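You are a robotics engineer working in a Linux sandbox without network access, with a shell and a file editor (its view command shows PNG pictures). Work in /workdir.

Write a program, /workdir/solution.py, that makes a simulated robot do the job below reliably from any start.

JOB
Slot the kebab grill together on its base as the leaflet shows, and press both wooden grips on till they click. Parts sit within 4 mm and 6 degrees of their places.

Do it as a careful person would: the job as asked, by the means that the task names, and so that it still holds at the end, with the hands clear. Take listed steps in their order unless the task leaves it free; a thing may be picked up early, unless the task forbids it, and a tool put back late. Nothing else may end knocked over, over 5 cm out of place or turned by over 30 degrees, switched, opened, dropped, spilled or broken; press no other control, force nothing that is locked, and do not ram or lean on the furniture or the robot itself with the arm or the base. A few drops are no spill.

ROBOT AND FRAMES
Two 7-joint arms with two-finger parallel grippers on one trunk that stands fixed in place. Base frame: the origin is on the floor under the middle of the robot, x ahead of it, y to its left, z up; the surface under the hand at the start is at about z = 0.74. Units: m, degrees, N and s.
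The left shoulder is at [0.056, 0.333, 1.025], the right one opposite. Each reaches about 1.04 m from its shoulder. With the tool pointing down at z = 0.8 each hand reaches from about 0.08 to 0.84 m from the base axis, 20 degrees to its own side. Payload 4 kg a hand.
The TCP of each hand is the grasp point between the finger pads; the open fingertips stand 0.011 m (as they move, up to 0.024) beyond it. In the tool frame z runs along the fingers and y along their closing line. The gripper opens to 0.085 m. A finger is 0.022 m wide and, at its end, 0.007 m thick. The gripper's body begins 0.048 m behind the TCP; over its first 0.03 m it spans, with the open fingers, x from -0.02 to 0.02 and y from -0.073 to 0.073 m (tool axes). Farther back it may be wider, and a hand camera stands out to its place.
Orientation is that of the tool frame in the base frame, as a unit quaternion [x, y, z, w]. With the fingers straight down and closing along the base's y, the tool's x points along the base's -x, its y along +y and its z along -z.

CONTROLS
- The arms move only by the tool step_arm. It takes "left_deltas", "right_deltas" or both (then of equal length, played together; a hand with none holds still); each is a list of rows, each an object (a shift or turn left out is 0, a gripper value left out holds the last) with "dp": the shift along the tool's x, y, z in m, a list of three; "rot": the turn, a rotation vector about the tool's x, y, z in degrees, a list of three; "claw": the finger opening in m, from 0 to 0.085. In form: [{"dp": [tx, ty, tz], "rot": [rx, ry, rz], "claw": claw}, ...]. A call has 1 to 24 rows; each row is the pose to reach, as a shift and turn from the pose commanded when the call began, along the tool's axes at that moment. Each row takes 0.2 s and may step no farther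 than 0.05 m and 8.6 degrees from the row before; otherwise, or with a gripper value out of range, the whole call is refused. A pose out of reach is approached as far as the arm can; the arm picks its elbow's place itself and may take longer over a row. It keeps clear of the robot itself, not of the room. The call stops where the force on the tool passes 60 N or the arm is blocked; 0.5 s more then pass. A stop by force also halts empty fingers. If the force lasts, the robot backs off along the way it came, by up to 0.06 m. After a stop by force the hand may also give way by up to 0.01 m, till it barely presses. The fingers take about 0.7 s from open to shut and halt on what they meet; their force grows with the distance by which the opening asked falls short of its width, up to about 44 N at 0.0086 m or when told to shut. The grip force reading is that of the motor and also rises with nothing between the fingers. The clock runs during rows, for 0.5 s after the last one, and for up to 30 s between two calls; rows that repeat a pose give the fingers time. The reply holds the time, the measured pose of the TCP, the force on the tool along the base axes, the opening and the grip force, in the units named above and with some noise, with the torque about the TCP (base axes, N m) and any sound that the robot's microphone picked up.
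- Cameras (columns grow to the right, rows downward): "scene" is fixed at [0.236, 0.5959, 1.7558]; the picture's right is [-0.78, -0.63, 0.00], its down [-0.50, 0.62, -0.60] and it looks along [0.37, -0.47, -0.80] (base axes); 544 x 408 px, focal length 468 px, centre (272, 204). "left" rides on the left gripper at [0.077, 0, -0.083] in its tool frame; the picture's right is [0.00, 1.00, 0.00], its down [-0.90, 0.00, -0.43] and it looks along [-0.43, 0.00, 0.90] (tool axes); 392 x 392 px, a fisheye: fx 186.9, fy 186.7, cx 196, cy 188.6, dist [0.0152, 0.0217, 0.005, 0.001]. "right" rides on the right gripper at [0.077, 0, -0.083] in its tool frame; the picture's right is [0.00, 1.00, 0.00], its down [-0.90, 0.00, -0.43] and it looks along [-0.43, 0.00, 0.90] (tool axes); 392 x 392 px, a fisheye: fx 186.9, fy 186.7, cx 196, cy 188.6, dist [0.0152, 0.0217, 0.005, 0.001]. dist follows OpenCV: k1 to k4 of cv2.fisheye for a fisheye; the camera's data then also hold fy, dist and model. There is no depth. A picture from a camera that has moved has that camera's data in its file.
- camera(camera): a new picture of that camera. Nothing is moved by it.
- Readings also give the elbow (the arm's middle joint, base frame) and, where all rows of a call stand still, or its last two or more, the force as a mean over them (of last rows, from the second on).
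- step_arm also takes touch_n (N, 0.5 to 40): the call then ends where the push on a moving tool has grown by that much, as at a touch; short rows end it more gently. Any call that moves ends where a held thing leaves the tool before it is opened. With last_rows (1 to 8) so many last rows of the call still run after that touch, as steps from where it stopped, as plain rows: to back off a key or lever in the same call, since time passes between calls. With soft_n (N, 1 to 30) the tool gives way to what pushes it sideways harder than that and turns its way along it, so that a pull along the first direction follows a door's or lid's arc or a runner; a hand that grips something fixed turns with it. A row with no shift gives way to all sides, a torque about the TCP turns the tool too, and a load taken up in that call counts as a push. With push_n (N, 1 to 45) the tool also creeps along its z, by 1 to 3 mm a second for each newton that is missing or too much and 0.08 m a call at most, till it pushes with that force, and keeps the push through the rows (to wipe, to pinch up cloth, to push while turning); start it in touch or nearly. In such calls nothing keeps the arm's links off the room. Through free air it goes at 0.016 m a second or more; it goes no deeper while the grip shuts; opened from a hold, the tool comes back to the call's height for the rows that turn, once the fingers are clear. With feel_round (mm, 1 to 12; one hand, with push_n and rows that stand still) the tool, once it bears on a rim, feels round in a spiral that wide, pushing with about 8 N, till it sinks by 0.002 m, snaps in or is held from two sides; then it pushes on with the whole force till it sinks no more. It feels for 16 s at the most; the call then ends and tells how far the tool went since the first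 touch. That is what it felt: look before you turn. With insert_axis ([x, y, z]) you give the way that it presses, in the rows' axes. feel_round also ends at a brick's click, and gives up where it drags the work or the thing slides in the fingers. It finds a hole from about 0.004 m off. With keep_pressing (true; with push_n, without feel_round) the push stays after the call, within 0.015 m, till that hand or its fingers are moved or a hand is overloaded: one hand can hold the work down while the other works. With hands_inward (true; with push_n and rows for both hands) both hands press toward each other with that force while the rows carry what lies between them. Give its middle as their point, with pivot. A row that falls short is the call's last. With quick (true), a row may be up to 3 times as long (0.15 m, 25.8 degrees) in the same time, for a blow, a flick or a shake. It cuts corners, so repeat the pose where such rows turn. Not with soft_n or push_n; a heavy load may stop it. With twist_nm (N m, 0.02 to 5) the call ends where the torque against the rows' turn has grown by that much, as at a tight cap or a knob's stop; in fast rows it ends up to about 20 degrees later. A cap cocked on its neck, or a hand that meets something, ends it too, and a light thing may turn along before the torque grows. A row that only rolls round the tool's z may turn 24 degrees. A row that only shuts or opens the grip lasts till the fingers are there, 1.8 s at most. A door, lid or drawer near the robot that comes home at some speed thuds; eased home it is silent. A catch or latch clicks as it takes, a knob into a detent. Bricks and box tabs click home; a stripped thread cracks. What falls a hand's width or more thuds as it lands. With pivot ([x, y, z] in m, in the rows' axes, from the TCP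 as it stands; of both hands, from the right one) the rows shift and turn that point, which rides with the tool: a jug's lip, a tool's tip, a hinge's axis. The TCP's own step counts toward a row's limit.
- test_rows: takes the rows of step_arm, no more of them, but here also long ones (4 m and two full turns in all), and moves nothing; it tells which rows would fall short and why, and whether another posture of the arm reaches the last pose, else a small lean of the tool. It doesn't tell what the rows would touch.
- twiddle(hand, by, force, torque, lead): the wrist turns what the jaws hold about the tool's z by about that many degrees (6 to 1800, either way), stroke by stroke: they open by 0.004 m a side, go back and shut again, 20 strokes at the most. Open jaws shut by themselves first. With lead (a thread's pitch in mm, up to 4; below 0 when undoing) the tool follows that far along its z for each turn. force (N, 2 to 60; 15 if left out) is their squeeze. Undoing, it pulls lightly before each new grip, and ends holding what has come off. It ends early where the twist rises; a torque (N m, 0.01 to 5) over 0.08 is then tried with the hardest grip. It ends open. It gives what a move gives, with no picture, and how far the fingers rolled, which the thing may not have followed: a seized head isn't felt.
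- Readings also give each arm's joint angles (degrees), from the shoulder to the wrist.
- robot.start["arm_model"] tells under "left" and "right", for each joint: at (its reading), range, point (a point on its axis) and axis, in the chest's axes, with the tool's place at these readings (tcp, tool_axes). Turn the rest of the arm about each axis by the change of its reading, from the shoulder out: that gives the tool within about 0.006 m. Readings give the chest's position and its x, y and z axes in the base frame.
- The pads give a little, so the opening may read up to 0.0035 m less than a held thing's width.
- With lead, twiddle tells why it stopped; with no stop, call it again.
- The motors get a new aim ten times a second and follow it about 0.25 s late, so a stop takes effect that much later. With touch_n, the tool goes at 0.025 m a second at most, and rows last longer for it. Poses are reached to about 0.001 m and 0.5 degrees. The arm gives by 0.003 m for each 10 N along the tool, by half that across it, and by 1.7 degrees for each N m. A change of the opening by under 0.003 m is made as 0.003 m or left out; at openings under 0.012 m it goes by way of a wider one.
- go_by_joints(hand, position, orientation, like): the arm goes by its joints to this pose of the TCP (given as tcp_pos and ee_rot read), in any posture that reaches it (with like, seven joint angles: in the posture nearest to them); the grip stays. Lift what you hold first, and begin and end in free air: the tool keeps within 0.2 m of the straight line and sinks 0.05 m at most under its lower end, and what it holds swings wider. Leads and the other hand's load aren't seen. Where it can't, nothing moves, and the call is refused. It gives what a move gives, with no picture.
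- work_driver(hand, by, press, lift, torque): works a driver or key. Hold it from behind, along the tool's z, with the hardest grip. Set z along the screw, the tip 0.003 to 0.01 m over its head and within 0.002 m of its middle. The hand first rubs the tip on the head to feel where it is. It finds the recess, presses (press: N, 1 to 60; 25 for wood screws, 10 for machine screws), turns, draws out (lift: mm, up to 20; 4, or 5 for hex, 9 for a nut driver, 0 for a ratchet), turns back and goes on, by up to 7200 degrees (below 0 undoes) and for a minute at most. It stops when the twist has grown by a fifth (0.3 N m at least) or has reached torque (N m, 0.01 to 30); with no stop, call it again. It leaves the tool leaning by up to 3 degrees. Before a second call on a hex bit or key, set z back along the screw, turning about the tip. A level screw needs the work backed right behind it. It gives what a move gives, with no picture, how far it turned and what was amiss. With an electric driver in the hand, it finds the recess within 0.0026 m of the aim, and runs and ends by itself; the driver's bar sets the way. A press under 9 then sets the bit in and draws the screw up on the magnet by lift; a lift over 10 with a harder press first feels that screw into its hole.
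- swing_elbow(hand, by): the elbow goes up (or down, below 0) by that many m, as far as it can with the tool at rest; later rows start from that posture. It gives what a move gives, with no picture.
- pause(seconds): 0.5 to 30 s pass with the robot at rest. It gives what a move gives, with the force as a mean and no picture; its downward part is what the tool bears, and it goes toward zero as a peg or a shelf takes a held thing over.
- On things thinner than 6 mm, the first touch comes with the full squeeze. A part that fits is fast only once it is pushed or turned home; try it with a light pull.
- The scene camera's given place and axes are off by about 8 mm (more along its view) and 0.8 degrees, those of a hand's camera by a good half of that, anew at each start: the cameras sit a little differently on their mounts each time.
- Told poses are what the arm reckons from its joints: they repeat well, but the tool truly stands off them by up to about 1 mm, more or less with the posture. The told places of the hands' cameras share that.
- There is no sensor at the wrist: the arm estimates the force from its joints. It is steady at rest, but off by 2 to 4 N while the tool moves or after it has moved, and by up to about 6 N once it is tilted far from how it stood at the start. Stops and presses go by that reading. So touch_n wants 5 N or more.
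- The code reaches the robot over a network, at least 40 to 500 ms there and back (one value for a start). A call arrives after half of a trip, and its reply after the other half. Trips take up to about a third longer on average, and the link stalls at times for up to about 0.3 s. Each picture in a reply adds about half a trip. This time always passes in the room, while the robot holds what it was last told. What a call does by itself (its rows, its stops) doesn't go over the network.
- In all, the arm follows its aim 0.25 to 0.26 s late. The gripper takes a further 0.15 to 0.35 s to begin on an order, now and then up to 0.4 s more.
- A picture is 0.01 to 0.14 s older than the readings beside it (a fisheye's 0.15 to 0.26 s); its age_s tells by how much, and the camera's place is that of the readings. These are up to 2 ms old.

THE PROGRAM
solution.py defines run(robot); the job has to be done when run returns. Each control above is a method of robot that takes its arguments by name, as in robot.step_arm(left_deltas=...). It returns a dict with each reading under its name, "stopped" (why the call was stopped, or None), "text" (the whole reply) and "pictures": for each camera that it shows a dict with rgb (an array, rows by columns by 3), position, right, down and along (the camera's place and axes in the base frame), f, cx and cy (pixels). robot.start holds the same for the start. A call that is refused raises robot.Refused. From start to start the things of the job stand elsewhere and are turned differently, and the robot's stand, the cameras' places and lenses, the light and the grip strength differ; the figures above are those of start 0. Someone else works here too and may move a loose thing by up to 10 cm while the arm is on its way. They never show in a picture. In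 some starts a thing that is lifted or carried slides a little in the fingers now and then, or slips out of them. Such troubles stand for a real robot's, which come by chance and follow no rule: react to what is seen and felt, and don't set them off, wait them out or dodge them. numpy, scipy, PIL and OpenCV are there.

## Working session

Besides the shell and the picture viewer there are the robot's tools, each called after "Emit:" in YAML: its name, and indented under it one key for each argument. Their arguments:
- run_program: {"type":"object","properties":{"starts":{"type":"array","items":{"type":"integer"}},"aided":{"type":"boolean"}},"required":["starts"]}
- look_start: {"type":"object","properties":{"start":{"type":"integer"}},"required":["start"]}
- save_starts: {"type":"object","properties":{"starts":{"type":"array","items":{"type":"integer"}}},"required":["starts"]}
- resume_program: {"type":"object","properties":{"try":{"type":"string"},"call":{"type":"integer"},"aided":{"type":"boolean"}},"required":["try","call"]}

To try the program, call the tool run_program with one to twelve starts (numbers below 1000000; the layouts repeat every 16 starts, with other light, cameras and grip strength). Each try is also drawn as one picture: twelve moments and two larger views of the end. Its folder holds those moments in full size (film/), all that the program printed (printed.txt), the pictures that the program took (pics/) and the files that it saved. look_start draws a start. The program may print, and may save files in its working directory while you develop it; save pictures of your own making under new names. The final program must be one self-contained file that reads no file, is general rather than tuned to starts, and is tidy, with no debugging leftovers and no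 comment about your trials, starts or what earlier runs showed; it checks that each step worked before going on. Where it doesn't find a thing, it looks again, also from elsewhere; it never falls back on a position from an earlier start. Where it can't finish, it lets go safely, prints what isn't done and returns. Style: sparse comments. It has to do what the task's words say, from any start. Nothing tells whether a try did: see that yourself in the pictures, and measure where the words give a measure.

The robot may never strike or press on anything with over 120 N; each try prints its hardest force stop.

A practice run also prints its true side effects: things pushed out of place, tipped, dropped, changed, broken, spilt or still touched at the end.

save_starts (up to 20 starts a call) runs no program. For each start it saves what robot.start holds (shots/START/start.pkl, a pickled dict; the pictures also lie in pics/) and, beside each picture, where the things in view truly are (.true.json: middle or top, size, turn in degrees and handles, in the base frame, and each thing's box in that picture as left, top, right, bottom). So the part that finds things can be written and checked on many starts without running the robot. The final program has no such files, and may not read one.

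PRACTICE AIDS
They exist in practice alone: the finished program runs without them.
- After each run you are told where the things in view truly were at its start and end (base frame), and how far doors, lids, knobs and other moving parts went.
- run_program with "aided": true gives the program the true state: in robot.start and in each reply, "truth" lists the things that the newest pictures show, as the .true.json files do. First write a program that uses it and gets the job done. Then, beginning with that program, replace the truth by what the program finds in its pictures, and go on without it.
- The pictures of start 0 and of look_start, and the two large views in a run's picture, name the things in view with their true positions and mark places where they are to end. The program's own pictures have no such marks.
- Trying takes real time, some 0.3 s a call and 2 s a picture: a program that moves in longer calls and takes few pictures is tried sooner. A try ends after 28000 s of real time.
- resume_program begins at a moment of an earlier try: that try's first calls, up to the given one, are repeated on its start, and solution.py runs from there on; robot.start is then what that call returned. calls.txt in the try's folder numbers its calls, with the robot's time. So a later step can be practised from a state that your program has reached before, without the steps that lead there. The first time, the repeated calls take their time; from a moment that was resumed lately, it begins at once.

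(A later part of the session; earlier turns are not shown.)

```bash
cd /workdir && cat src/c_sight.py src/d_search.py
```

```text
# Cameras and model fitting

CAMERA_AXES = np.array([[0, -0.9026, -0.4305], [1, 0, 0], [0, -0.4305, 0.9026]])
CAMERA = Pose([0.077, 0, -0.083], CAMERA_AXES / norm(CAMERA_AXES, axis=0))


class Link:
    """A pose that a fit may vary; slack is its spread along (mm) and about (degrees) its own axes."""

    def __init__(self, pose, slack=(0,) * 6):
        self.prior, self.pose = pose, pose
        self.sigma = np.array(slack, float) * [MM, MM, MM, 1, 1, 1]
        self.x = np.zeros(6)

    def renew(self, pose, slack=(0,) * 6):
        self.__init__(pose, slack)

    def set(self, x):
        self.x = x
        d = x * self.sigma
        self.pose = self.prior * Pose(d[:3], rv(d[3:]))


def frames(chain):
    return list(itertools.accumulate((link.pose for link in chain), Pose.__mul__))


class Body:
    def __init__(self, shape, *chain, tumbled=False):
        self.shape, self.chain, self.tumbled = shape, chain, tumbled
        self.seen = self.matched = self.rating = 0

    @property
    def pose(self):
        return frames(self.chain)[-1]

    @property
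    def score(self):
        return self.matched / (self.seen + 4)

    def distance(self, points):
        return self.shape.distance(self.pose.inv()(points))


def sample(image, uv):
    uv = np.asarray(uv, np.float32)
    return cv2.remap(image, uv[..., 0], uv[..., 1], cv2.INTER_LINEAR)


def nearest_peak(s, response, reach):
    peak = np.zeros(response.shape, bool)
    peak[:, 1:-1] = (response[:, 1:-1] >= response[:, :-2]) & (response[:, 1:-1] > response[:, 2:])
    k = np.argmax(response * peak * (abs(s) <= reach) * np.exp(-0.5 * (s / reach) ** 2), 1)
    i = np.arange(len(k))
    near = np.clip(k[:, None] + np.arange(-4, 5), 0, len(s) - 1)
    weight = np.maximum(response[i[:, None], near] - 0.75 * response[i, k][:, None], 0) + 1e-9
    return (weight * s[near]).sum(1) / weight.sum(1), response[i, k] * peak[i, k]


class View:
    """One picture of a hand camera. hands lists (tool pose, opening), the camera's own hand first."""

    def __init__(self, picture, mount, hands):
        self.lens = picture['f'], picture['fy'], picture['cx'] - 0.5, picture['cy'] - 0.5, picture['dist']
        axes = np.stack([picture['right'], picture['down'], picture['along']], 1)
        told = Pose(picture['position'], Rotation.from_matrix(axes).as_matrix())
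        self.tool = Link(told * CAMERA.inv(), (0.6, 0.6, 0.6, 0.12, 0.12, 0.12))
        self.chain = self.tool, mount
        rgb = np.asarray(picture['rgb'], np.float32)
        self.clear = self.unblocked(rgb.shape[:2], hands)
        self.image = cv2.GaussianBlur(rgb, (0, 0), 0.6)
        self.image /= self.table_colour()

    @property
    def pose(self):
        return frames(self.chain)[-1]

    def project(self, points):
        fx, fy, cx, cy, k = self.lens
        q = self.pose.inv()(points)
        r = np.hypot(q[..., 0], q[..., 1]) + 1e-12
        a = np.arctan2(r, q[..., 2])
        b = np.minimum(a, 1.4) ** 2
        scale = a * (1 + b * (k[0] + b * (k[1] + b * (k[2] + b * k[3])))) / r
        return np.stack([fx * q[..., 0] * scale + cx, fy * q[..., 1] * scale + cy], -1)

    def cover(self, mask, points, value):
        points = points[self.pose.inv()(points)[..., 2] > 0.005]
        if len(points) > 2:
            cv2.fillConvexPoly(mask, cv2.convexHull(self.project(points).astype(np.int32)), value)

    def unblocked(self, size, hands):
        mask = np.zeros(size, np.uint8)
        for n, (tool, gap) in enumerate(hands):
            for hull in hand_points(round(gap, 3))[:None if n else -1]:
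                self.cover(mask, tool(hull), 1)
        rows, columns = np.indices(size)
        mask[np.hypot(columns - self.lens[2], rows - self.lens[3]) > 208] = 1
        mask[[0, -1]] = mask[:, [0, -1]] = 1
        return 1 - cv2.dilate(mask, np.ones((9, 9))).astype(np.float32)

    def shows(self, uv):
        return sample(self.clear, uv.reshape(1, -1, 2)).reshape(uv.shape[:-1]) > 0.99

    def table_colour(self):
        uv = self.project(lattice(np.arange(0.42, 0.85, 0.01), np.arange(-0.5, 0.5, 0.01), [TABLE]))
        colours = sample(self.image, uv[None])[0][self.shows(uv)]
        if len(colours) < 50:
            colours = self.image[self.clear > 0]
        light = colours.sum(1)
        return np.median(colours[light > 0.8 * np.percentile(light, 85)], 0)

    def hidden(self, points, bodies):
        out = np.zeros(len(points), bool)
        for body in bodies:
            back = body.pose.inv()
            eye, local = back(self.pose.t), back(points)
            for solid in body.shape.solids:
                out |= solid.blocks(eye, local)
        return out

    def outline(self, body, bodies):
        """Points on the body's visible outline (its own frame), their pixels, outward normals and wire widths."""
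        pose = body.pose
        a, b, n1, n2 = body.shape.edges.transpose(1, 0, 2)
        sight = a - pose.inv()(self.pose.t)
        rim, wire = ((sight * n1).sum(1) < 0) != ((sight * n2).sum(1) < 0), ~n1.any(1)
        pixels = np.minimum(norm(self.project(pose(a)) - self.project(pose(b)), axis=1), 400)
        count = np.diff(np.floor(np.cumsum(pixels * (rim / 3 + wire / 12))), prepend=0).astype(int)
        i = np.repeat(np.arange(len(a)), count)
        if not len(i):
            return [i] * 4
        part = (np.arange(len(i)) - (np.cumsum(count) - count)[i] + 1) / (count[i] + 1)
        points = a[i] + part[:, None] * (b - a)[i]
        uv = self.project(pose(points))
        along = self.project(pose(points + 1e-4 * (b - a)[i])) - uv
        normal = along[:, ::-1] * [1, -1] / (norm(along, axis=1, keepdims=True) + 1e-15)
        outward = self.project(pose(points + 1e-5 * (n1 + n2)[i])) - uv
        normal *= np.copysign(1, (outward * normal).sum(1))[:, None]
        width = wire[i] * WIRE * self.lens[0] / norm(pose(points) - self.pose.t, axis=1)
        keep = self.shows(uv) & ~self.hidden(pose(points), bodies)
        return points[keep], uv[keep], normal[keep], width[keep]

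    def profile(self, uv, normal, offsets):
        line, across = uv[:, None] + offsets[..., None] * normal[:, None], (normal[:, ::-1] * [1, -1])[:, None]
        return sum(sample(self.image, line + k * across) for k in (-1, 0, 1)) / 3

    def find_edges(self, uv, normal, reach, colour):
        """Along each normal: offset, strength and full contrast of the step from colour to the background."""
        s = np.arange(-reach - 1, reach + 3.01, 0.25)
        profile = self.profile(uv, normal, s)
        contrast = profile[:, -3:].mean(1) - colour
        size = norm(contrast, axis=1)
        step = ((profile[:, 6:] - profile[:, :-6]) * contrast[:, None]).sum(2) / (size[:, None] + 1e-6)
        offset, strength = nearest_peak(s[3:-3], step, reach)
        bleed = 0.25 * contrast.mean(1) / (contrast + 2 * colour).mean(1)  # light spreads into the dark side
        return offset + bleed, strength, size

    def find_wires(self, uv, normal, reach, width):
        """The same for thin lines, which may be lighter or darker than what lies on both sides."""
        s, width = np.arange(-reach - 1, reach + 1.01, 0.25), width[:, None]
        left, right = (self.profile(uv, normal, s + k * (width / 2 + 1.5)) for k in (-1, 1))
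        inside = [self.profile(uv, normal, s + k * width) - (left + right) / 2 for k in (-0.3, 0, 0.3)]
        ridge = norm(inside, axis=3).mean(0) - norm(left - right, axis=2) / 2
        return *nearest_peak(s, ridge, reach), np.ones(len(uv))


def fit(views, bodies, others=(), reaches=(6, 4, 2.5, 2)):
    """Moves all links of the views and bodies till the outlines lie on the pictures' edges."""
    links = [k for k in dict.fromkeys(k for o in (*views, *bodies) for k in o.chain) if k.sigma.any()]
    column = {k: slice(6 * i, 6 * i + 6) for i, k in enumerate(links)}
    for reach in reaches:
        matches = []
        for body in bodies:
            body.seen = body.matched = 0
            for view in views:
                points, uv, normal, width = view.outline(body, [*bodies, *others])
                if len(points):
                    found = view.find_edges(uv, normal, reach, body.shape.colour)
                    if width.any():
                        found = np.where(width > 0, view.find_wires(uv, normal, reach, width), found)
                    offset, strength, contrast = found
                    ok = (strength > 0.045) & (contrast > 0.15)
                    body.seen += (contrast > 0.15).sum()
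                    body.matched += (ok & (abs(offset) < 1)).sum()
                    matches.append((view, body, points[ok], (uv + offset[:, None] * normal)[ok], normal[ok],
                                    np.minimum(strength[ok] / 0.2, 1)))
        for _ in range(3):
            H, g = np.eye(6 * len(links)), np.concatenate([k.x for k in links])
            for view, body, points, target, normal, weight in matches:
                P = body.pose(points)
                uv = view.project(P)
                error = ((uv - target) * normal).sum(1)
                slope = ((view.project(P + 1e-5 * np.eye(3)[:, None]) - uv) * normal).sum(2).T / 1e-5
                J = np.zeros((len(P), len(g)))
                for sign, chain in ((1, body.chain), (-1, view.chain)):
                    for link, frame in zip(chain, frames(chain)):
                        if link in column:
                            turn = np.radians(np.cross(P - frame.t, slope))
                            J[:, column[link]] += sign * np.hstack([slope @ frame.R, turn @ frame.R]) * link.sigma
                w = weight / (1 + (error / max(reach / 5, 0.4)) ** 2) / 0.6 ** 2
                H += J.T @ (J * w[:, None])
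                g += J.T @ (w * error)
            step = np.linalg.solve(H, g)
            for link in links:
                link.set(link.x - step[column[link]])


# Searching the pictures

CELL = 0.004


def hues(rgb):
    r, g, b = np.moveaxis(np.log(np.maximum(rgb, 0) + 0.02), -1, 0)
    return np.stack([g, r - g, b - g], -1)


def look_up(image, uv):
    u, v = np.moveaxis(np.clip(np.rint(uv), 0, len(image) - 1).astype(int), -1, 0)
    return image[v, u]


def likeness(hue, shape):
    return np.exp(-0.5 * (((hue - hues(shape.colour)) / shape.tolerance) ** 2).sum(-1))


class Tint:
    """Tells how well points show a part's colour, in those pieces of the views that no known body accounts for."""

    def __init__(self, views, shape, others):
        self.maps = []
        for view in views:
            hue, free = hues(view.image), view.clear.copy()
            like = likeness(hue, shape)
            for body in (body for body in others if body.shape.solids):
                aside = np.ones_like(free)
                for solid in body.shape.solids:
                    view.cover(aside, body.pose(np.linspace(solid.edges[:, 0], solid.edges[:, 1], 5)), 0)
                free *= np.maximum(aside, like > likeness(hue, body.shape) + 0.4)
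            self.maps.append((view, free * cv2.dilate(like, np.ones((3, 3))), free))

    def __call__(self, points):
        total, count = 0.06, 0.2
        for view, like, free in self.maps:
            uv = view.project(points)
            total, count = total + look_up(like, uv), count + look_up(free, uv)
        return total / count


def edge_match(views, shape, R, t, blur=2.5):
    """For many poses: how well the outline lies on steps of colour."""
    a, b, n1, n2 = shape.edges.transpose(1, 0, 2)
    length = norm(b - a, axis=1)
    count = (length / (norm(shape.hi - shape.lo) / 14)).round().astype(int)
    count = np.maximum(count, length > 0.012)
    i = np.repeat(np.arange(len(a)), count)
    part = (np.arange(len(i)) - (np.cumsum(count) - count)[i] + 0.5) / count[i]
    points, along, n1, n2 = a[i] + part[:, None] * (b - a)[i], (b - a)[i], n1[i], n2[i]
    total = seen = whole = 0
    for view in views:
        sight = points - np.einsum('nji,nj->ni', R, view.pose.t - t)[:, None]
        n, m = np.nonzero(((sight * n1).sum(2) < 0) != ((sight * n2).sum(2) < 0))
        out = np.cross(along[m], sight[n, m])
        extent = norm(out, axis=1) / norm(sight[n, m], axis=1) ** 2 / count[i][m]
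        out *= (np.sign((out * (n1 + n2)[m]).sum(1)) * norm(sight[n, m], axis=1) / norm(out, axis=1))[:, None]
        inner, outer = (view.project(np.einsum('nij,nj->ni', R[n], points[m] + out * k / view.lens[0]) + t[n])
                        for k in (-0.7 * blur, blur))
        clear = look_up(view.clear, outer) * look_up(view.clear, inner) * extent
        inner, outer = look_up(view.image, inner), look_up(view.image, outer)
        contrast = outer - shape.colour
        step = ((outer - inner) * contrast).sum(1) / (norm(contrast, axis=1) + 0.05)
        total = total + np.bincount(n, np.clip(step / (0.1 + 0.5 * norm(contrast, axis=1)), 0, 1) * clear, len(t))
        seen, whole = seen + np.bincount(n, clear, len(t)), whole + np.bincount(n, extent, len(t))
    return total / (np.maximum(seen, 0.6 * whole / len(views)) + 1e-9)


def resting(shape, tip=0, spin=0, floor=0):
    """The pose in which the part, turned about its x and y, has its lowest corner so many mm over the table."""
    R = rv(tip * X) @ rv(spin * Y)
    return Pose(at(-R @ shape.middle, TABLE + floor * MM - (shape.rim @ R[2]).min()), R)


def tumbles(shape, step, floors):
    """Poses with every side up, so many degrees apart."""
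    return [resting(shape, tip, spin, floor) for tip in range(-90, 91, step) for floor in floors
            for spin in np.linspace(0, 360, 1 + int(360 / step * math.cos(math.radians(tip))), endpoint=False)]


def loosen(body, shift, turn):
    """Lets the next fit move a body that far: over the table, or every way if it has tumbled."""
    pose = body.pose
    up = abs(pose.R[2]) > 0.7
    lean = 2 if body.shape in (END, SIDE) else 0.2
    slack = [shift] * 3 + [turn] * 3 if body.tumbled else [*np.where(up, 0.4, shift), *np.where(up, turn, lean)]
    body.chain[0].renew(pose, slack)
    return body


def likely_poses(tint, shape, rests, region):
    """Turns, places and colour matches of the poses at which the spots show the part's colour best."""
    size = norm(shape.hi - shape.lo)
    margin, stride = math.ceil(size / 2 / CELL), 1 + (size > 0.1)
    xs, ys = (np.arange(a - margin * CELL, b + margin * CELL, CELL) for a, b in region)
    layer = functools.cache(lambda k: tint(lattice(xs, ys, [k * CELL])).reshape(len(xs), -1).astype(np.float32))
    nx, ny = len(xs) - 2 * margin, len(ys) - 2 * margin
    places = lattice(xs[margin:margin + nx:stride], ys[margin:margin + ny:stride], [0])
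    found = []
    for rest, yaw in itertools.product(rests, np.arange(0, 180, min(12, 1.4 / size))):
        pose = flat(0, 0, 0, yaw) * rest
        cells = np.rint(pose(shape.spots) / CELL).astype(int) + [margin, margin, 0]
        match = sum(layer(k)[i:i + nx:stride, j:j + ny:stride] for i, j, k in cells).ravel() / len(cells)
        best = np.flatnonzero(match > 0.4)
        best = best[np.argsort(-match[best])[:max(600 // len(rests), 8)]]
        found.append((np.tile(pose.R, (len(best), 1, 1)), places[best] + pose.t, match[best]))
    R, t, match = map(np.concatenate, zip(*found))
    best = np.argsort(-match)[:20000]
    return R[best], t[best], match[best]


def room(points, bodies):
    return min([body.distance(points).min() for body in bodies] + [1.0])


def search(views, shape, rests, region, others, tumbled=False):
    """The best fit of a part that rests in one of these ways, turned anyhow, within the spans of x and y."""
    def unoccupied(R, t):
        solid = [body for body in others if body.shape is not RACK or shape not in (END, SIDE)]
        return math.prod(body.distance(np.atleast_2d(t + R @ shape.spots.mean(0))) > 0 for body in solid)

    tint = Tint(views, shape, others)
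    R, t, match = likely_poses(tint, shape, rests, region)
    if not len(t):
        return None
    quality = match ** 0.5 * unoccupied(R, t) * np.concatenate(
        [edge_match(views, shape, R[k:k + 2000], t[k:k + 2000]) for k in range(0, len(t), 2000)])
    middles = t + R @ shape.middle
    bodies = []
    for _ in range(40 if tumbled else 6):
        k = np.argmax(quality)
        alike = abs((R * R[k]).sum(1)).min(1) > (0.99 if tumbled else 0.96)
        quality[alike & (norm(middles - middles[k], axis=1) < 0.012)] = 0
        body = loosen(Body(shape, Link(Pose(t[k], R[k])), tumbled=tumbled), 10, 6)
        refit(views, [body], others, reaches=(6, 6, 4, 4, 2.5, 2) if tumbled else (6, 4, 2.5, 2))
        in_view = body.seen / (sum(len(view.outline(body, [body])[0]) for view in views) + 1)
        body.rating = body.score * min(1, 0.3 + tint(body.pose(shape.spots)).mean() / 0.7) * min(1, 4 * in_view)
        points = body.pose(shape.hull)
        if unoccupied(body.pose.R, body.pose.t) and min(abs(points[:, 2].min() - TABLE), room(points, others)) < 0.02:
            bodies.append(body)
    return max(bodies, key=lambda body: body.rating, default=None)


def refit(views, bodies, others=(), **options):
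    """A fit that leaves the views' own links as they were."""
    links = {link: link.x for view in views for link in view.chain}
    fit(views, bodies, others, **options)
    for link, x in links.items():
        link.set(x)
```

```bash
cd /workdir && cat src/e_arm.py src/f_bench.py
```

```text
# Arms

UPPER_ARM, FOREARM, WRIST = 0.4208, 0.3143, 0.3095
NEAREST, FARTHEST = 0.31, 0.724
CLEAR = 0.93


class Trouble(Exception):
    """A step that did not go as it should."""


def aim(head, lean=0.0):
    """Tool axes: fingers down, the camera toward head and raised by lean."""
    return rz(head) @ rv(-lean * Y) @ np.diag([1.0, -1, -1])


def raised(pose, height):
    return Pose(at(pose.t, max(pose.t[2], height)), pose.R)


def swing_and_twist(R):
    axis = np.cross(-Z, R[:, 2])
    swing = axis / (norm(axis) + 1e-12) * angle(-Z, R[:, 2])
    return swing, heading((rv(-swing) @ R)[:, 0])


def corner(a, b, opposite):
    return math.degrees(math.acos(np.clip((a * a + b * b - opposite ** 2) / (2 * a * b), -1, 1)))


class Arm:
    def __init__(self, robot, readings, name):
        self.robot, self.readings, self.name = robot, readings, name
        self.shoulder = readings['chest position'] + at(readings['arm_model'][name]['point'][0], 0)
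        self.side = np.sign(self.shoulder[1])
        self.home = Pose([0.3, 0.56 * self.side, 1.08], aim(30 * self.side))
        self.mount = Link(CAMERA, (4, 4, 5, 0.5, 0.5, 0.5))
        self.heard = ''

    def read(self, key):
        return np.array(self.readings[f'{self.name}_{key}'])

    @property
    def pose(self):
        return Pose(self.read('tcp_pos'), Rotation.from_quat(self.read('ee_rot')).as_matrix())

    @property
    def gap(self):
        return float(self.read('finger_gap'))

    @property
    def push(self):
        return self.read('ft_force')[2]

    def stretch(self, tool):
        return tool.t - WRIST * tool.R[:, 2] - self.shoulder

    def posture(self, tool):
        """Joint angles for this pose with the elbow straight up."""
        w = self.stretch(tool)
        shoulder, elbow = angle(w, Z) - corner(UPPER_ARM, norm(w), FOREARM), 180 - corner(UPPER_ARM, FOREARM, norm(w))
        R = (rz(heading(w)) @ rv((shoulder + elbow) * Y)).T @ tool.R @ rz(180)
        roll = wrap(heading(R[:, 2]), 180)
        R = rz(-roll) @ R
        pitch = math.degrees(math.atan2(R[0, 2], R[2, 2]))
        turn = heading((rv(-pitch * Y) @ R)[:, 0])
        return np.array([-self.side * heading(w), shoulder, 0, elbow, self.side * roll, pitch, self.side * turn])

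    def strain(self, *tools):
        """How hard the worst of these poses is to reach."""
        worst = 0.0
        for tool in tools:
            span = norm(self.stretch(tool))
            across = -self.side * tool.t[1]
            if not NEAREST < span < FARTHEST or across > 0.3:
                return math.inf
            pitch, turn = abs(self.posture(tool)[5:])
            if pitch > 108 or turn > 160:
                return math.inf
            excess = np.array([span - 0.69, turn - 120, 15 - pitch, across - 0.1]) / [0.01, 20, 15, 0.1]
            worst = max(worst, excess.clip(0).sum())
        return worst

    def outline(self, tool):
        """Points along the middle of the hand, its camera and the forearm."""
        w = self.stretch(tool)
        elbow = self.shoulder + rz(heading(w)) @ rv(self.posture(tool)[1] * Y) @ Z * UPPER_ARM
        return np.concatenate([tool(lattice([0], [0], np.linspace(0, -WRIST, 9))), [tool(CAMERA.t)],
                               np.linspace(self.shoulder + w, elbow, 8)])

    def eased(self, tool):
        """The pose, tilted about the TCP as far as the arm needs to reach it."""
        out = tool.t - self.shoulder
        span, bend = norm(self.stretch(tool)), angle(out, tool.R[:, 2])
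        if NEAREST <= span <= FARTHEST:
            return tool
        axis = np.cross(out, tool.R[:, 2])
        wanted = corner(norm(out), WRIST, np.clip(span, NEAREST, FARTHEST))
        return Pose(tool.t, rv(axis / norm(axis) * (wanted - bend)) @ tool.R)

    def call(self, control, **arguments):
        reply = getattr(self.robot, control)(**arguments)
        self.readings.update(reply)
        self.heard += ' '.join(line for line in reply['text'].splitlines() if 'heard' in line)
        if 'left the tool' in reply['text']:
            raise Trouble('the part slipped out of the fingers')
        return reply['stopped']

    def path(self, start, goal, step):
        (swing0, twist0), (swing1, twist1) = swing_and_twist(start.R), swing_and_twist(goal.R)
        turn = wrap(twist1 - twist0)
        a, b = self.posture(self.eased(start)), self.posture(self.eased(goal))
        if abs(turn) > 10:
            wanted = self.side * (a[6] - b[6] + a[0] - b[0])
            turn += 360 * round((wanted - turn) / 360)
        n = math.ceil(max(norm(goal.t - start.t) / step, (abs(turn) + norm(swing1 - swing0)) / 6.5, 1e-9))
        return [Pose(start.t + (goal.t - start.t) * k, rv(swing0 + (swing1 - swing0) * k) @ aim(twist0 + turn * k))
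                for k in np.arange(1, n + 1) / n]

    def follow(self, poses, claw=None, **options):
        """Runs through the poses; tells whether the last one was reached."""
        start = self.pose
        for k in range(0, len(poses), 24):
            rows = [{'dp': d.t.tolist(), 'rot': rotvec(d.R).tolist()} for d in (start.inv() * p for p in poses[k:k + 24])]
            if claw is not None:
                rows[0]['claw'] = claw
            stopped = self.call('step_arm', **{f'{self.name}_deltas': rows}, **options)
            start = poses[k:k + 24][-1]
            if stopped or not start.near(self.pose, 0.015, 5):
                return False
        return True

    def move(self, *goals, step=0.04, **options):
        poses = [self.pose]
        for goal in goals:
            poses += self.path(poses[-1], goal, step)
        return self.follow([self.eased(p) for p in poses[1:] + poses[-1:]], **options)

    def go(self, *goals, exact=False, **options):
        if not self.move(*goals, **options):
            raise Trouble(f'the {self.name} arm was held up: {self.readings["stopped"]}')
        for _ in range(3 * exact):
            if self.eased(goals[-1]).near(self.pose, 0.0005, 0.25):
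                break
            self.go(goals[-1])

    def cross(self, goal, height, exact=False, **options):
        """Up to this height, across and down to the goal."""
        if not self.pose.near(goal, 0.012, 10, level=True):
            over = raised(goal, height)
            if not self.move(raised(self.pose, height), over, **options):
                if self.readings['stopped']:
                    raise Trouble(f'the {self.name} arm met something on its way')
                self.jump(goal, max(height, CLEAR) + 0.07)
                self.go(over, **options)
        self.go(goal, exact=exact, **options)

    def jump(self, goal, height):
        """Goes by the joints to over the goal, into the posture that all moves reckon with."""
        self.move(raised(self.pose, height))
        over = self.eased(raised(goal, height))
        with contextlib.suppress(self.robot.Refused):
            self.call('go_by_joints', hand=self.name, position=over.t.tolist(), like=self.posture(over).tolist(),
                      orientation=Rotation.from_matrix(over.R).as_quat().tolist())

    def travel(self, goal, claw=None):
        """Takes the empty hand to the goal, over everything that stands on the table."""
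        askew = abs(self.read('joint angles') - self.posture(self.eased(self.pose))).max() > 70
        if askew or not self.pose.near(goal, 0.2, 45, level=True):
            self.jump(goal, CLEAR + 0.08)
        self.cross(goal, CLEAR + 0.04, claw=claw, exact=True)

    def park(self):
        if not self.pose.near(self.home, 0.01, 5):
            self.jump(self.home, CLEAR + 0.08)
            self.cross(self.home, CLEAR + 0.04)

    def shift(self, d):
        self.go(self.pose.shifted(d), step=0.004)

    def sink(self, goal):
        """Down to the goal in small steps, or till something bears the hand."""
        self.shift(-2 * MM * Z)
        free = self.push
        for height in np.arange(goal.t[2], self.pose.t[2] - MM, 3 * MM)[::-1]:
            self.go(raised(goal, height))
            if self.push - free > 3.5:
                break

    def claw(self, opening):
        self.call('step_arm', **{f'{self.name}_deltas': [{'claw': opening}]})
# What is where

AREA = (0.26, 0.92), (-0.6, 0.6)
STATIONS = (0.56, 0.27, 1.08, 0, 20), (0.5, 0.22, 1.0, 100, 5), (0.45, 0.06, 1.0, 10, 25), (0.62, 0.18, 1.0, -130, 0)
RESTS = {BASE: [resting(BASE, floor=6.5)], COAL: [resting(COAL)], SIDE: [resting(SIDE, floor=12)],
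         END: [resting(END, floor=12)], GRIP: [resting(GRIP, 90)], GRID: [resting(GRID)]}
# The heights in mm at which a fallen part may come to rest.
FLOORS = {END: (0, 14, 28, 42, 90), SIDE: (0, 14, 28, 42, 52, 90), COAL: (0, 14, 28, 55, 80, 105, 130),
          GRID: range(0, 150, 12), GRIP: (0, 6, 14, 26, 40, 58, 122, 135, 148)}
# How far a fitted part can be off its place: mm along and degrees about its own axes.
PLAY = {END: (0.8, 0.4, 0.2, 1.5, 0.1, 0.2), SIDE: (0.6, 0.5, 0.3, 0.5, 0.15, 0.3), COAL: (1.5, 2, 0.4, 0.5, 0.5, 1),
        GRID: (3, 3, 0.5, 0.5, 0.5, 1.5), GRIP: (1, 2, 1, 2, 1, 0.5)}
BRACED = 0.5, 0.2, 0.2, 0.2, 0.1, 0.2
TURNS = Pose(), HALF_TURN


def fixed(shape, pose):
    return Body(shape, Link(pose))


def centre(body):
    return body.pose(body.shape.middle)


def around(point, distance):
    return [(k - distance, k + distance) for k in point[:2]]


def hand(tool, gap):
    return tool(np.concatenate(hand_points(round(gap, 3))))


def hand_room(tool, gap, bodies):
    points = hand(tool, gap)
    return room(points, bodies) if points[:, 2].min() > TABLE - 0.003 else 0.0


def footing(part):
    """The frame in which a part's holds are given; for a grip, that of the face on which it lies."""
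    if part.shape is not GRIP:
        return part.pose
    R = max((part.pose.R @ rv(turn) for turn in (0 * X, 90 * X, 180 * X, -90 * X, 90 * Y, -90 * Y)), key=lambda R: R[2, 2])
    if not part.tumbled:
        return flat(*centre(part)[:2], TABLE, heading(R[:, 0]))
    return Pose(centre(part) + R[:, 2] * ((part.pose(GRIP.rim) - centre(part)) @ R[:, 2]).min(), R)


def on_end(grip):
    return abs(footing(grip).R[:, 2] @ grip.pose.R[:, 0]) > 0.7


def darkness(views, pose, line, across):
    """The evidence, for or against, of a dark line on a grip in the views that face it."""
    total = 0.0
    for view in views:
        sight = pose.inv()(view.pose.t) - line.mean(0)
        facing = np.cross(X, across) @ sight / norm(sight)
        uv = view.project(pose(line + np.arange(-3.5, 3.6, 0.5)[:, None, None] * MM * across))
        if facing > 0.3 and view.shows(uv).all():
            light = np.median(np.log(sample(view.image, uv).sum(2) + 0.05), 1)
            dip = (np.minimum(light[:5], light[10:]) - light[5:10]).max()
            total += (min(dip, 0.3) - 0.08) * min(1, 0.15 * facing / norm(sight)) ** 2
    return total


def rolled_right(views, grip, others):
    """Of the four ways a grip can rest on a long face, the one that shows its seam and slot where they are."""
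    x = np.arange(-22, 23, 4) * MM
    lines = [(lattice(x, [0.011], [0.016]), -Z), (lattice(x, [-0.011], [0.016]), Z), (lattice(x, [0], [0]), -Y)]
    bodies = []
    for roll in (0, 90, 180, 270):
        pose = footing(grip) * resting(GRIP, roll).shifted(-TABLE * Z)
        body = loosen(Body(GRIP, Link(pose), tumbled=grip.tumbled), 3, 2)
        refit(views, [body], others)
        body.rating = (0.3 * body.score + sum(darkness(views, body.pose, *line) for line in lines)
                       + 0.03 * grip.pose.near(pose, 0.01, 20))
        bodies.append(body)
    return max(bodies, key=lambda body: body.rating)


class Bench:
    """The two arms and what their cameras know of the table."""

    def __init__(self, robot):
        readings = dict(robot.start)
        self.robot = robot
        self.arms = [Arm(robot, readings, name) for name in ('left', 'right')]
        self.base, self.fitted, self.loose, self.unclicked = None, {}, [], []
        self.furniture, self.doubtful, self.ground = [], [], None

    def other(self, arm):
        return self.arms[arm is self.arms[0]]

    @property
    def grill(self):
        return [self.base, *self.fitted.values()]

    def besides(self, *bodies):
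        return [body for body in (*self.grill, *self.loose, *self.furniture) if body and body not in bodies]

    def vacant(self, shape):
        return [place for place in PLACES[shape] if place not in self.fitted]

    def lying(self, shape):
        return [part for part in self.loose if part.shape is shape]

    def enter(self, shape, place):
        self.fitted[place] = Body(shape, self.base.chain[0], Link(place, PLAY[shape]))
        for socket in PLACES[END] * (shape is SIDE):
            self.fitted[socket].chain[1].renew(socket, BRACED)
        return self.fitted[place]

    def look(self, arm):
        picture = self.robot.camera(camera=arm.name)['pictures'][arm.name]
        return View(picture, arm.mount, [(a.pose, a.gap) for a in (arm, self.other(arm))])

    def tour(self, number):
        """Pictures of the whole table, each time from other spots."""
        views, aside = [], 0.06 * (number > 0) * rz(140 * number) @ X
        for arm in self.arms:
            self.other(arm).park()
            for x, y, z, head, lean in STATIONS:
                arm.travel(Pose(aside + [x, y * arm.side, z], aim(head * arm.side, lean)), claw=0.0)
                views.append(self.look(arm))
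        self.arms[-1].park()
        return views

    def find(self, shape, views, others, region=AREA):
        part = search(views, shape, RESTS[shape], region, others)
        return part if part and part.rating > 0.55 else None

    def find_fallen(self, shape, views, region):
        part = self.find(shape, views, self.besides())
        if part and part.rating > 0.8:
            return part
        rests = tumbles(shape, 30 if shape is GRIP else 12, FLOORS[shape])
        fallen = search(views, shape, rests, region, self.besides(), tumbled=True)
        return fallen if fallen and fallen.rating > (part.rating + 0.08 if part else 0.55) else part

    def gather(self, views, *shapes):
        for shape in shapes:
            part = self.find(shape, views, self.besides())
            if not part:
                raise Trouble(f'the {shape.name} is not to be seen')
            self.loose.append(part)

    def survey(self, views):
        """Finds the base and all parts as they are laid out, and corrects the cameras' mounts."""
        self.base, self.loose, self.furniture = self.find(BASE, views, []), [], []
        if not self.base:
            raise Trouble('the base is not to be seen')
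        fit(views, [self.base], reaches=(10, 7, 5, 3, 2))
        self.gather(views, SIDE, SIDE, END, END)
        middle = np.mean([centre(plate) for plate in self.loose], 0)
        self.furniture = [fixed(RACK, flat(*middle[:2], TABLE, self.loose[0].pose.yaw))]
        self.gather(views, GRID, COAL, GRIP, GRIP)
        for _ in range(2):
            fit(views, [self.base, *self.loose], reaches=(10, 7, 5, 4, 3, 2))
        for arm in self.arms:
            arm.mount.renew(arm.mount.pose)
        corners = np.concatenate([body.pose(body.shape.rim) for body in self.besides()])
        self.ground = cv2.convexHull(corners[:, :2].astype(np.float32))

    def review(self, views, region):
        """Keeps the parts that are still where they were and searches for the others."""
        self.locate(self.base, views)
        self.fitted = {place: part for place, part in self.fitted.items() if part.score > 0.3 or part.seen < 40}
        self.loose = [part for part in self.loose if part not in self.doubtful and self.track(part, views) > 0.55]
        for shape in PLACES:
            for _ in range(len(self.vacant(shape)) - len(self.lying(shape))):
                part = self.find_fallen(shape, views, region)
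                if not part:
                    break
                homes = [place for place in self.vacant(shape) for turn in TURNS
                         if part.pose.near(self.base.pose * place * turn, 0.003, 3)]
                if homes:
                    self.enter(shape, homes[0])
                    self.unclicked += homes[:shape is GRIP]
                else:
                    self.loose.append(part)
                    self.doubtful.append(part)

    def track(self, part, views, held=()):
        """Refits a part near its known pose and tells how well it matches there."""
        loosen(part, 4, 2)
        bodies = self.grill if part is self.base else [part]
        refit(views, bodies, [*self.besides(*bodies), *held])
        return part.score

    def locate(self, part, views):
        """Corrects a part's pose; if it has been moved, finds it round about."""
        score = self.track(part, views)
        if score < 0.7:
            others = self.besides(*self.grill) if part is self.base else self.besides(part)
            found = self.find(part.shape, views, others, around(centre(part), 0.15))
            if found and found.rating > score + 0.15:
                turn = HALF_TURN if part is self.base and found.pose.R[:, 0] @ part.pose.R[:, 0] < 0 else Pose()
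                part.chain[0].renew(found.pose * turn)
                part.tumbled = False
                self.track(part, views)
            elif score < 0.45:
                raise Trouble(f'the {part.shape.name} is not where it was')
```

```bash
cd /workdir && cat src/g_hand.py
```

```text
# Taking, carrying and fitting one part

Hold = collections.namedtuple('Hold', 'cost tool width opening back', defaults=[Z])  # back: whence the hand comes
# hover and mouths: the heights over its place at which a part is sighted, and where it can catch (mm).
# nudges: shifts to try where it catches (mm). slide: how far it may sit off in the fingers.
Handling = collections.namedtuple('Handling', 'holds hover mouths nudges slide')


def holds(x, y, z, yaw, leans, width, opening, cost=0.0, spare=2.0):
    """Tool poses that put the pads on one spot of a part, the fingertips clear of the table. Lengths in mm."""
    found = []
    for lean in leans:
        sin, cos = math.sin(math.radians(lean)), math.cos(math.radians(lean))
        height = max(z * MM, fingertip(width * MM) * cos + 0.011 * abs(sin) + spare * MM)
        tool = flat(x * MM, y * MM, 0, yaw) * Pose([-0.012 * sin, 0, height], aim(0, lean))
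        found.append(Hold(cost + abs(lean) / 20, tool, width * MM, opening * MM))
    return found


def edge_holds(x, z, yaw, width, opening, cost=0.0):
    """Pinches of a plate by two of its edges, with the hand over its face."""
    for turn, lean, depth in itertools.product((yaw, yaw + 180), (0, -20, 20), (2.5, 7, 13)):
        R = rv(-90 * X) @ aim(turn, lean)
        tool = Pose(MM * np.array([x, 0, z]), R) * Pose(Z * (depth * MM - fingertip(width * MM)))
        yield Hold(cost + abs(lean) / 20 + 5 / depth, tool, width * MM, opening * MM, -R[:, 2])


def face_holds(*spots):
    """Pinches of a plate by its faces, at spots given by x, z and the turn from up to outward."""
    for (x, z, out), turn, yaw in itertools.product(spots, (-40, -20, 0, 20, 40), (0, 180)):
        R = rv((out + turn) * Y) @ aim(yaw)
        yield Hold(0.5 + abs(turn) / 40, Pose(MM * np.array([x, 0, z]), R), 3 * MM, 24 * MM, -R[:, 2])


TAB = 142 * MM * Z
CROSS = np.array([(1, 0), (-1, 0), (0, 1), (0, -1)])
PLATE_SLIDE = 4, 0.3, 4, 0.25, 3, 0.2
SLIDES = [Pose([x * MM, 0, z * MM], rv(pitch * Y))
          for x, z, pitch in lattice(range(-12, 13, 3), range(-28, 3, 2), range(-15, 16, 3))]
WIRE_SPOTS = [(x, y, abs(x) / 12 + abs(y) / 40) for x, y in lattice((0, -18, 18, -34, 34), (0, -26.35, 26.35, -52.7, 52.7))]
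WIRE_HOLDS = [hold for x, y, cost in WIRE_SPOTS for hold in holds(x, y, 0, 0, [0], 56.2, 70, cost + 0.3, 0.7)]
DEEP_HOLDS = [hold for x, y, cost in WIRE_SPOTS for hold in holds(x, y, 0, 0, range(-30, 31, 15), 56.2, 70, cost, -7)]
HANDLING = {
    END: Handling(holds(0, 0, 134, 0, range(0, 41, 10), 3, 28), 40, (24, 18),
                  [(1.3, 0), (-1.3, 0), (2.6, 0), (-2.6, 0)], PLATE_SLIDE),
    SIDE: Handling([hold for x in (0, -45, 45) for hold in holds(x, 0, 64, 0, range(0, 36, 7), 3, 28, abs(x) / 9)],
                   88, (74, 40, 34), [(0, 1), (0, -1), (1.5, 0), (-1.5, 0)], PLATE_SLIDE),
    COAL: Handling(holds(0, 0, 36, 0, range(0, 31, 10), 3, 30), 120, (107, 77), 2 * CROSS, (4, 0.5, 3, 0.7, 3, 0.5)),
    GRID: Handling(WIRE_HOLDS + DEEP_HOLDS, 44, (34,), 3 * CROSS, (2, 0.3, 1, 0.4, 1.5, 0.3)),
    GRIP: Handling(holds(0, 0, 27, 0, range(0, 51, 10), 22, 46), 27, (15,),
                   [(0, 0.8), (0, -0.8), (2.5, 0), (-2.5, 0)], (1, 0.3, 2, 0.5, 0.6, 0.3))}

FACE_HOLDS = {END: [*face_holds((0, 140, 0), (76, 100, 45), (76, 70, 90), (70, 12, 135), (0, 32, 180))],
              SIDE: [*face_holds((0, 70, 0), (70, 70, 0), (130, 55, 70), (70, 10, 180), (0, 10, 180))]}
EDGE_HOLDS = {END: [*edge_holds(0, 147, 90, 50, 66)],
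              SIDE: [hold for x in (0, -10, 10) for hold in edge_holds(x, 40, 0, 80, 85, abs(x) / 10)]}


class Way:
    """One way to take a part: the arm, the part's pose in the tool and the fingers' openings."""

    def __init__(self, cost, arm, part, tool, hold):
        self.cost, self.arm, self.part, self.width, self.opening = cost, arm, part, hold.width, hold.opening
        self.held, self.back = tool.inv() * part.pose, hold.tool.R.T @ hold.back
        self.origin = self.goal = None

    def tool(self, pose=None, off=0.0):
        return (pose or self.part.pose) * self.held.inv() * Pose(off * self.back)

    @property
    def swings(self):
        return self.part.shape is END and self.width > 0.01

    def hanging(self, leans=range(-40, 41, 10)):
        """The ways this one can become: an end plate that is pinched by its tab's edges swings down."""
        if not self.swings:
            return [self]
        ways = [copy.copy(self) for _ in leans]
        for way, lean in zip(ways, leans):
            way.held = Pose(self.held(TAB), aim(90, lean).T) * Pose(-TAB)
            way.cost, way.back = self.cost + abs(lean) / 20, -Z
        return ways

    @property
    def gripped(self):
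        return abs(self.arm.gap - self.width) < min(self.width - 0.001, 0.0045)


def cheapest(options):
    return min((option for option in options if option[0] < math.inf), key=lambda option: option[0], default=None)


class Hands(Bench):
    def __init__(self, robot):
        super().__init__(robot)
        self.way, self.misses, self.spot = None, [], None

    def ways(self, part, choice=None, obstacles=None):
        obstacles = self.besides(part) if obstacles is None else obstacles
        frame = footing(part)
        for hold, turn in itertools.product(choice or HANDLING[part.shape].holds, TURNS):
            tool = frame * turn * hold.tool
            strains = [arm.strain(tool, tool.shifted(0.025 * Z)) for arm in self.arms]
            stages = (tool, hold.opening), (tool, hold.width), (frame * turn * hold.tool.shifted(0.04 * hold.back), hold.opening)
            clear = min(strains) < math.inf and min(hand_room(*stage, obstacles) for stage in stages)
            if clear > 0.001:
                cost = hold.cost + max(0.012 / clear - 0.8, 0) + sum(tool.near(miss, 0.015, 15) for miss in self.misses)
                yield from (Way(cost + strain, arm, part, tool, hold)
                            for arm, strain in zip(self.arms, strains) if strain < math.inf)

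    def fitting(self, ways, pose):
        """Cost, way and half turn that bring a part to this pose most easily."""
        options = []
        for way, turn in itertools.product(ways, TURNS):
            seat = way.tool(pose * turn)
            hover = seat.shifted(HANDLING[way.part.shape].hover * MM * Z)
            sway = [hover * Pose(R=rv(lean * Y)) for lean in (-13, 13) if way.swings]
            options.append((way.cost + way.arm.strain(seat, hover, *sway), way, turn))
        return cheapest(options) or (math.inf, None, None)

    def lookout(self, way):
        """A pose of the hand at which its camera has the part in clear view."""
        options = []
        for turn, lean, y in itertools.product((0, -40, 40), (0, 15, 30), (-0.11, 0.11)):
            R = aim(way.tool().yaw + turn, lean)
            aside = centre(way.part) + y * R[:, 1]
            tool = Pose(aside + R[:, 2] * (CLEAR + 0.05 - aside[2]) / R[2, 2], R)
            span = norm(way.arm.stretch(tool))
            options.append((min(way.arm.strain(tool), 9) + (abs(turn) + lean) / 60 + 2 * abs(span - 0.5), tool))
        return cheapest(options)[1]

    def sight(self, way):
        """Looks at the part from above and from close by; gives the pose over it, unless it lies otherwise."""
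        arm, part, reckoned = way.arm, way.part, way.part.pose
        self.other(arm).park()
        arm.travel(self.lookout(way), way.opening)
        views = [self.look(arm)]
        self.locate(part, views)
        if not part.pose.near(reckoned, 0.015, 10):
            return None
        reckoned, rise = part.pose, (way.held(part.shape.rim) @ way.back).max() + 0.045
        arm.travel(way.tool(off=rise))
        views.append(self.look(arm))
        if self.track(part, views[1:]) < 0.5 or not part.pose.near(reckoned, 0.008, 5):
            self.misses.append(way.tool(reckoned))
            part.chain[0].renew(reckoned)
            return None
        self.track(part, views)
        if part.shape is GRIP and not on_end(part):
            part.chain[0].renew(rolled_right(views, part, self.besides(part)).pose)
        return way.tool(off=rise) if part.pose.near(reckoned, 0.01, 20) else None

    def take(self, way):
        self.way, arm = way, way.arm
        over = self.sight(way)
        if not over:
            return False
        tool = way.tool()
        arm.go(over, exact=True)
        arm.move(way.tool(off=0.003), step=0.005, touch_n=9)
        if arm.pose.near(tool, 0.006, 3):
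            arm.go(tool, exact=True)
            arm.claw(max(way.width - 0.009, 0))
            if way.gripped:
                way.origin = tool
                return True
            arm.claw(way.opening)
        self.misses.append(tool)
        arm.go(over)
        return False

    def carry(self, way, goal, height=None):
        arm, part = way.arm, way.part
        if part in self.loose:
            self.loose.remove(part)
            up = footing(part).R[:, 2]
            arm.go(arm.pose.shifted(0.025 * (up if up[2] > 0.85 else Z)), step=0.008)
        load = np.concatenate([way.held(part.shape.rim), hand(Pose(), way.width)])
        hang = max(-(load @ tool.R[2]).min() for tool in (arm.pose, goal))
        arm.cross(goal, height or CLEAR + max(hang, 0.04), step=0.03)
        if not way.gripped:
            raise Trouble(f'the {part.shape.name} was lost on the way')

    def release(self, way, opening):
        way.origin = None
        way.arm.claw(opening)

    def vantage(self, way, seat, hover):
        """Where the free hand sees the held part and its place side on, clear of the working arm."""
        watcher, target = self.other(way.arm), (seat * way.held)(way.part.shape.middle)
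        worker = np.concatenate([way.arm.outline(tool) for tool in (seat, hover)])
        options = []
        for bearing, distance, side in itertools.product(range(0, 360, 10), (0.16, 0.2, 0.24, 0.3), (-90, 90)):
            out = rz(bearing) @ X
            R = rv(np.cross(Z, out) * 20) @ aim(bearing + side)
            tool = Pose(at(target + distance * out + 0.04 * rz(bearing - side) @ X, CLEAR + 0.04), R)
            cost = watcher.strain(tool) + 4 * abs(np.cross(out, seat.R[:, 1])[2]) + 15 * distance + max(out[0], 0) * 4
            if cost < math.inf:
                clear = norm(watcher.outline(tool)[:, None] - worker, axis=2).min()
                options.append((cost + max(0.17 - clear, 0) * 100 if clear > 0.135 else math.inf, tool))
        if not cheapest(options):
            raise Trouble('the free hand cannot get a view of the place')
        return cheapest(options)[1]

    def aimed_place(self, shape, place):
        """Where a part has to go as the end plates really stand."""
        nominal = self.base.pose * place
        if shape is END:
            return nominal
        ends = [self.fitted[socket].pose for socket in PLACES[END]]
        height = {SIDE: 0.1, COAL: 0.11, GRID: 0.07, GRIP: 0.15}[shape] * Z
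        if shape is GRIP:
            end = ends[PLACES[GRIP].index(place)]
            return flat(*end(height)[:2], nominal.t[2], end.yaw)
        a, b = (end(height) for end in ends)
        return flat(*((a + b) / 2)[:2], self.base.pose.t[2], heading(b - a)) * place

    def watch(self, arm, *held):
        """Pictures from both hands, with the grill refitted to them."""
        views = [self.look(arm), self.look(self.other(arm))]
        views[1].tool.renew(views[1].tool.pose, (1.5, 1.5, 1.5, 0.3, 0.3, 0.3))
        if self.track(self.base, views, held) < 0.5:
            self.locate(self.base, views)
        return views

    def gauge(self, way, place, turn):
        """Sees how the part sits in the fingers; gives the tool pose at which it is home."""
        arm, shape = way.arm, way.part.shape
        views = self.watch(arm, fixed(shape, arm.pose * way.held))
        pivot, tries = Pose(TAB, rz(90)) if way.swings else Pose(way.held.inv()(0.012 * Z)), []
        slack = (3, 1, 3, 2, 4, 2) if way.swings else HANDLING[shape].slide
        poses = [views[0].tool.pose * way.held * pivot * slid * pivot.inv() for slid in SLIDES]
        match = edge_match(views, shape, np.array([p.R for p in poses]), np.array([p.t for p in poses]))
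        for slid in [Pose()] + [SLIDES[k] for k in np.argsort(-match)[:24:3]]:
            part = Body(shape, views[0].tool, Link(way.held * pivot * slid, slack), Link(pivot.inv()))
            refit(views, [part], self.besides())
            part.rating = part.score - 0.1 * bool(tries)
            tries.append(part)
        part = max(tries, key=lambda body: body.rating)
        if part.score < (0.3 if shape is GRIP else 0.5):
            raise Trouble(f'the {shape.name} hangs askew in the fingers')
        fit(views, [part, loosen(self.base, 4, 2), *self.fitted.values()], self.loose, reaches=(4, 2.5, 2))
        way.held = views[0].tool.pose.inv() * part.pose
        return arm.pose * views[0].tool.pose.inv() * way.tool(self.aimed_place(shape, place) * turn)

    def lower(self, way, seat):
        """Feels the part down into its place in small steps; where it catches, tries again a little aside."""
        arm, handling = way.arm, HANDLING[way.part.shape]
        nudges = [(seat * way.held).R @ at(nudge, 0) * MM for nudge in handling.nudges]
        height, aside = handling.mouths[0] + 6, np.zeros(3)
        arm.go(seat.shifted((height + 2) * MM * Z), step=0.01, exact=True)
        arm.shift(-2 * MM * Z)
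        free = arm.push
        while height > 0:
            ahead = max(mouth for mouth in (*handling.mouths, 3) if mouth < height + 6)
            step = np.clip(height - ahead - 3, 2, 8)
            arm.shift(-step * MM * Z)
            height -= step
            if arm.push - free > 3.5:
                if height <= 8 or not nudges:
                    break
                arm.shift(8 * MM * Z)
                arm.shift(nudges[0] - aside)
                arm.shift(-2 * MM * Z)
                height, aside = height + 6, nudges.pop(0)
        return height <= 8

    def insert(self, way, place):
        """Brings the held part over its place and into it, watched by the other hand."""
        arm, watcher, up = way.arm, self.other(way.arm), HANDLING[way.part.shape].hover * MM * Z
        turn = self.fitting([way], self.base.pose * place)[2] or Pose()
        seat = way.tool(self.base.pose * place * turn)
        for _ in range(6):
            hover = seat.shifted(up)
            if not all(arm.eased(tool).near(tool, 1, 1) for tool in (seat, hover)):
                raise Trouble('the grill is out of reach')
            if way.part in self.loose or not hover.near(arm.pose, 0.025, 12):
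                watcher.park()
                self.carry(way, hover)
                watcher.travel(self.vantage(way, seat, hover), 0.0)
            arm.go(hover, step=0.01, exact=True)
            seat = self.gauge(way, place, turn)
            if seat.shifted(up).near(hover, 0.006, 2):
                base = self.base.pose
                if self.lower(way, seat) and self.watch(arm) and base.near(self.base.pose, 0.008, 3):
                    return
                arm.go(raised(arm.pose, hover.t[2]), step=0.005)
        raise Trouble(f'the {way.part.shape.name} does not go in')

    def press(self, arm, limit):
        """Pushes straight down, harder and harder, till the grip clicks."""
        start, free, arm.heard = arm.pose, arm.push, ''
        for _ in range(30):
            if 'snap' in arm.heard or arm.push - free > limit or arm.pose.t[2] < start.t[2] - 0.012:
                break
            arm.shift(at(0.5 * (start.t - arm.pose.t), -0.002))
        arm.shift(max(arm.push - free, 0) * 0.0004 * Z)
        return 'snap' in arm.heard

    def install(self, way, place):
        arm, shape = way.arm, way.part.shape
        self.insert(way, place)
        clicked = shape is not GRIP or self.press(arm, 30)
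        self.release(way, way.width + 0.014)
        arm.go(raised(arm.pose, CLEAR + 0.04), step=0.02, exact=True)
        part = self.enter(shape, place)
        self.watch(arm)
        if part.score < (0.6 if shape is GRID else 0.4) or not part.pose.near(self.base.pose * place, 0.004, 5):
            del self.fitted[place]
            raise Trouble(f'the {shape.name} does not sit right')
        self.unclicked += [] if clicked else [place]
        self.other(arm).park()

    def click(self, place):
        """Presses a grip home with shut fingers."""
        top = self.fitted[place].pose(0.026 * Z)
        options = []
        for arm, head, lean in itertools.product(self.arms, range(0, 360, 15), (0, 15, 30, 45)):
            R = aim(head, lean)
            tool = Pose(top - R @ [-0.011 * (lean > 0), 0, fingertip(0)], R)
            options.append((min(arm.strain(tool, tool.shifted(0.02 * Z)), 99) + lean / 10, arm, tool))
        _, arm, tool = cheapest(options)
        self.other(arm).park()
        arm.travel(tool.shifted(0.03 * Z), 0.0)
        arm.sink(tool)
        clicked = self.press(arm, 48)
        arm.go(tool.shifted(0.04 * Z))
        if not clicked:
            raise Trouble('a grip did not click')
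        self.unclicked.remove(place)

    def let_go(self):
        """Puts back what is still held and parks both hands."""
        way, self.way = self.way, None
        if way:
            with contextlib.suppress(Trouble, self.robot.Refused):
                self.other(way.arm).park()
                if way.origin and way.gripped:
                    over = at(centre(way.part) - way.origin.t, 0.16) if way.swings else 0.05 * Z
                    self.carry(way, way.origin.shifted(over))
                    way.arm.go(way.origin.shifted(0.02 * Z), step=0.008)
                    way.arm.sink(way.origin)
            self.spot = centre(way.part) if way.part in self.loose else way.arm.pose.t
            self.doubtful.append(way.part)
            if way.origin and way.gripped:
                self.release(way, way.opening)
        for arm in self.arms:
            with contextlib.suppress(Trouble, self.robot.Refused):
                arm.park()
```

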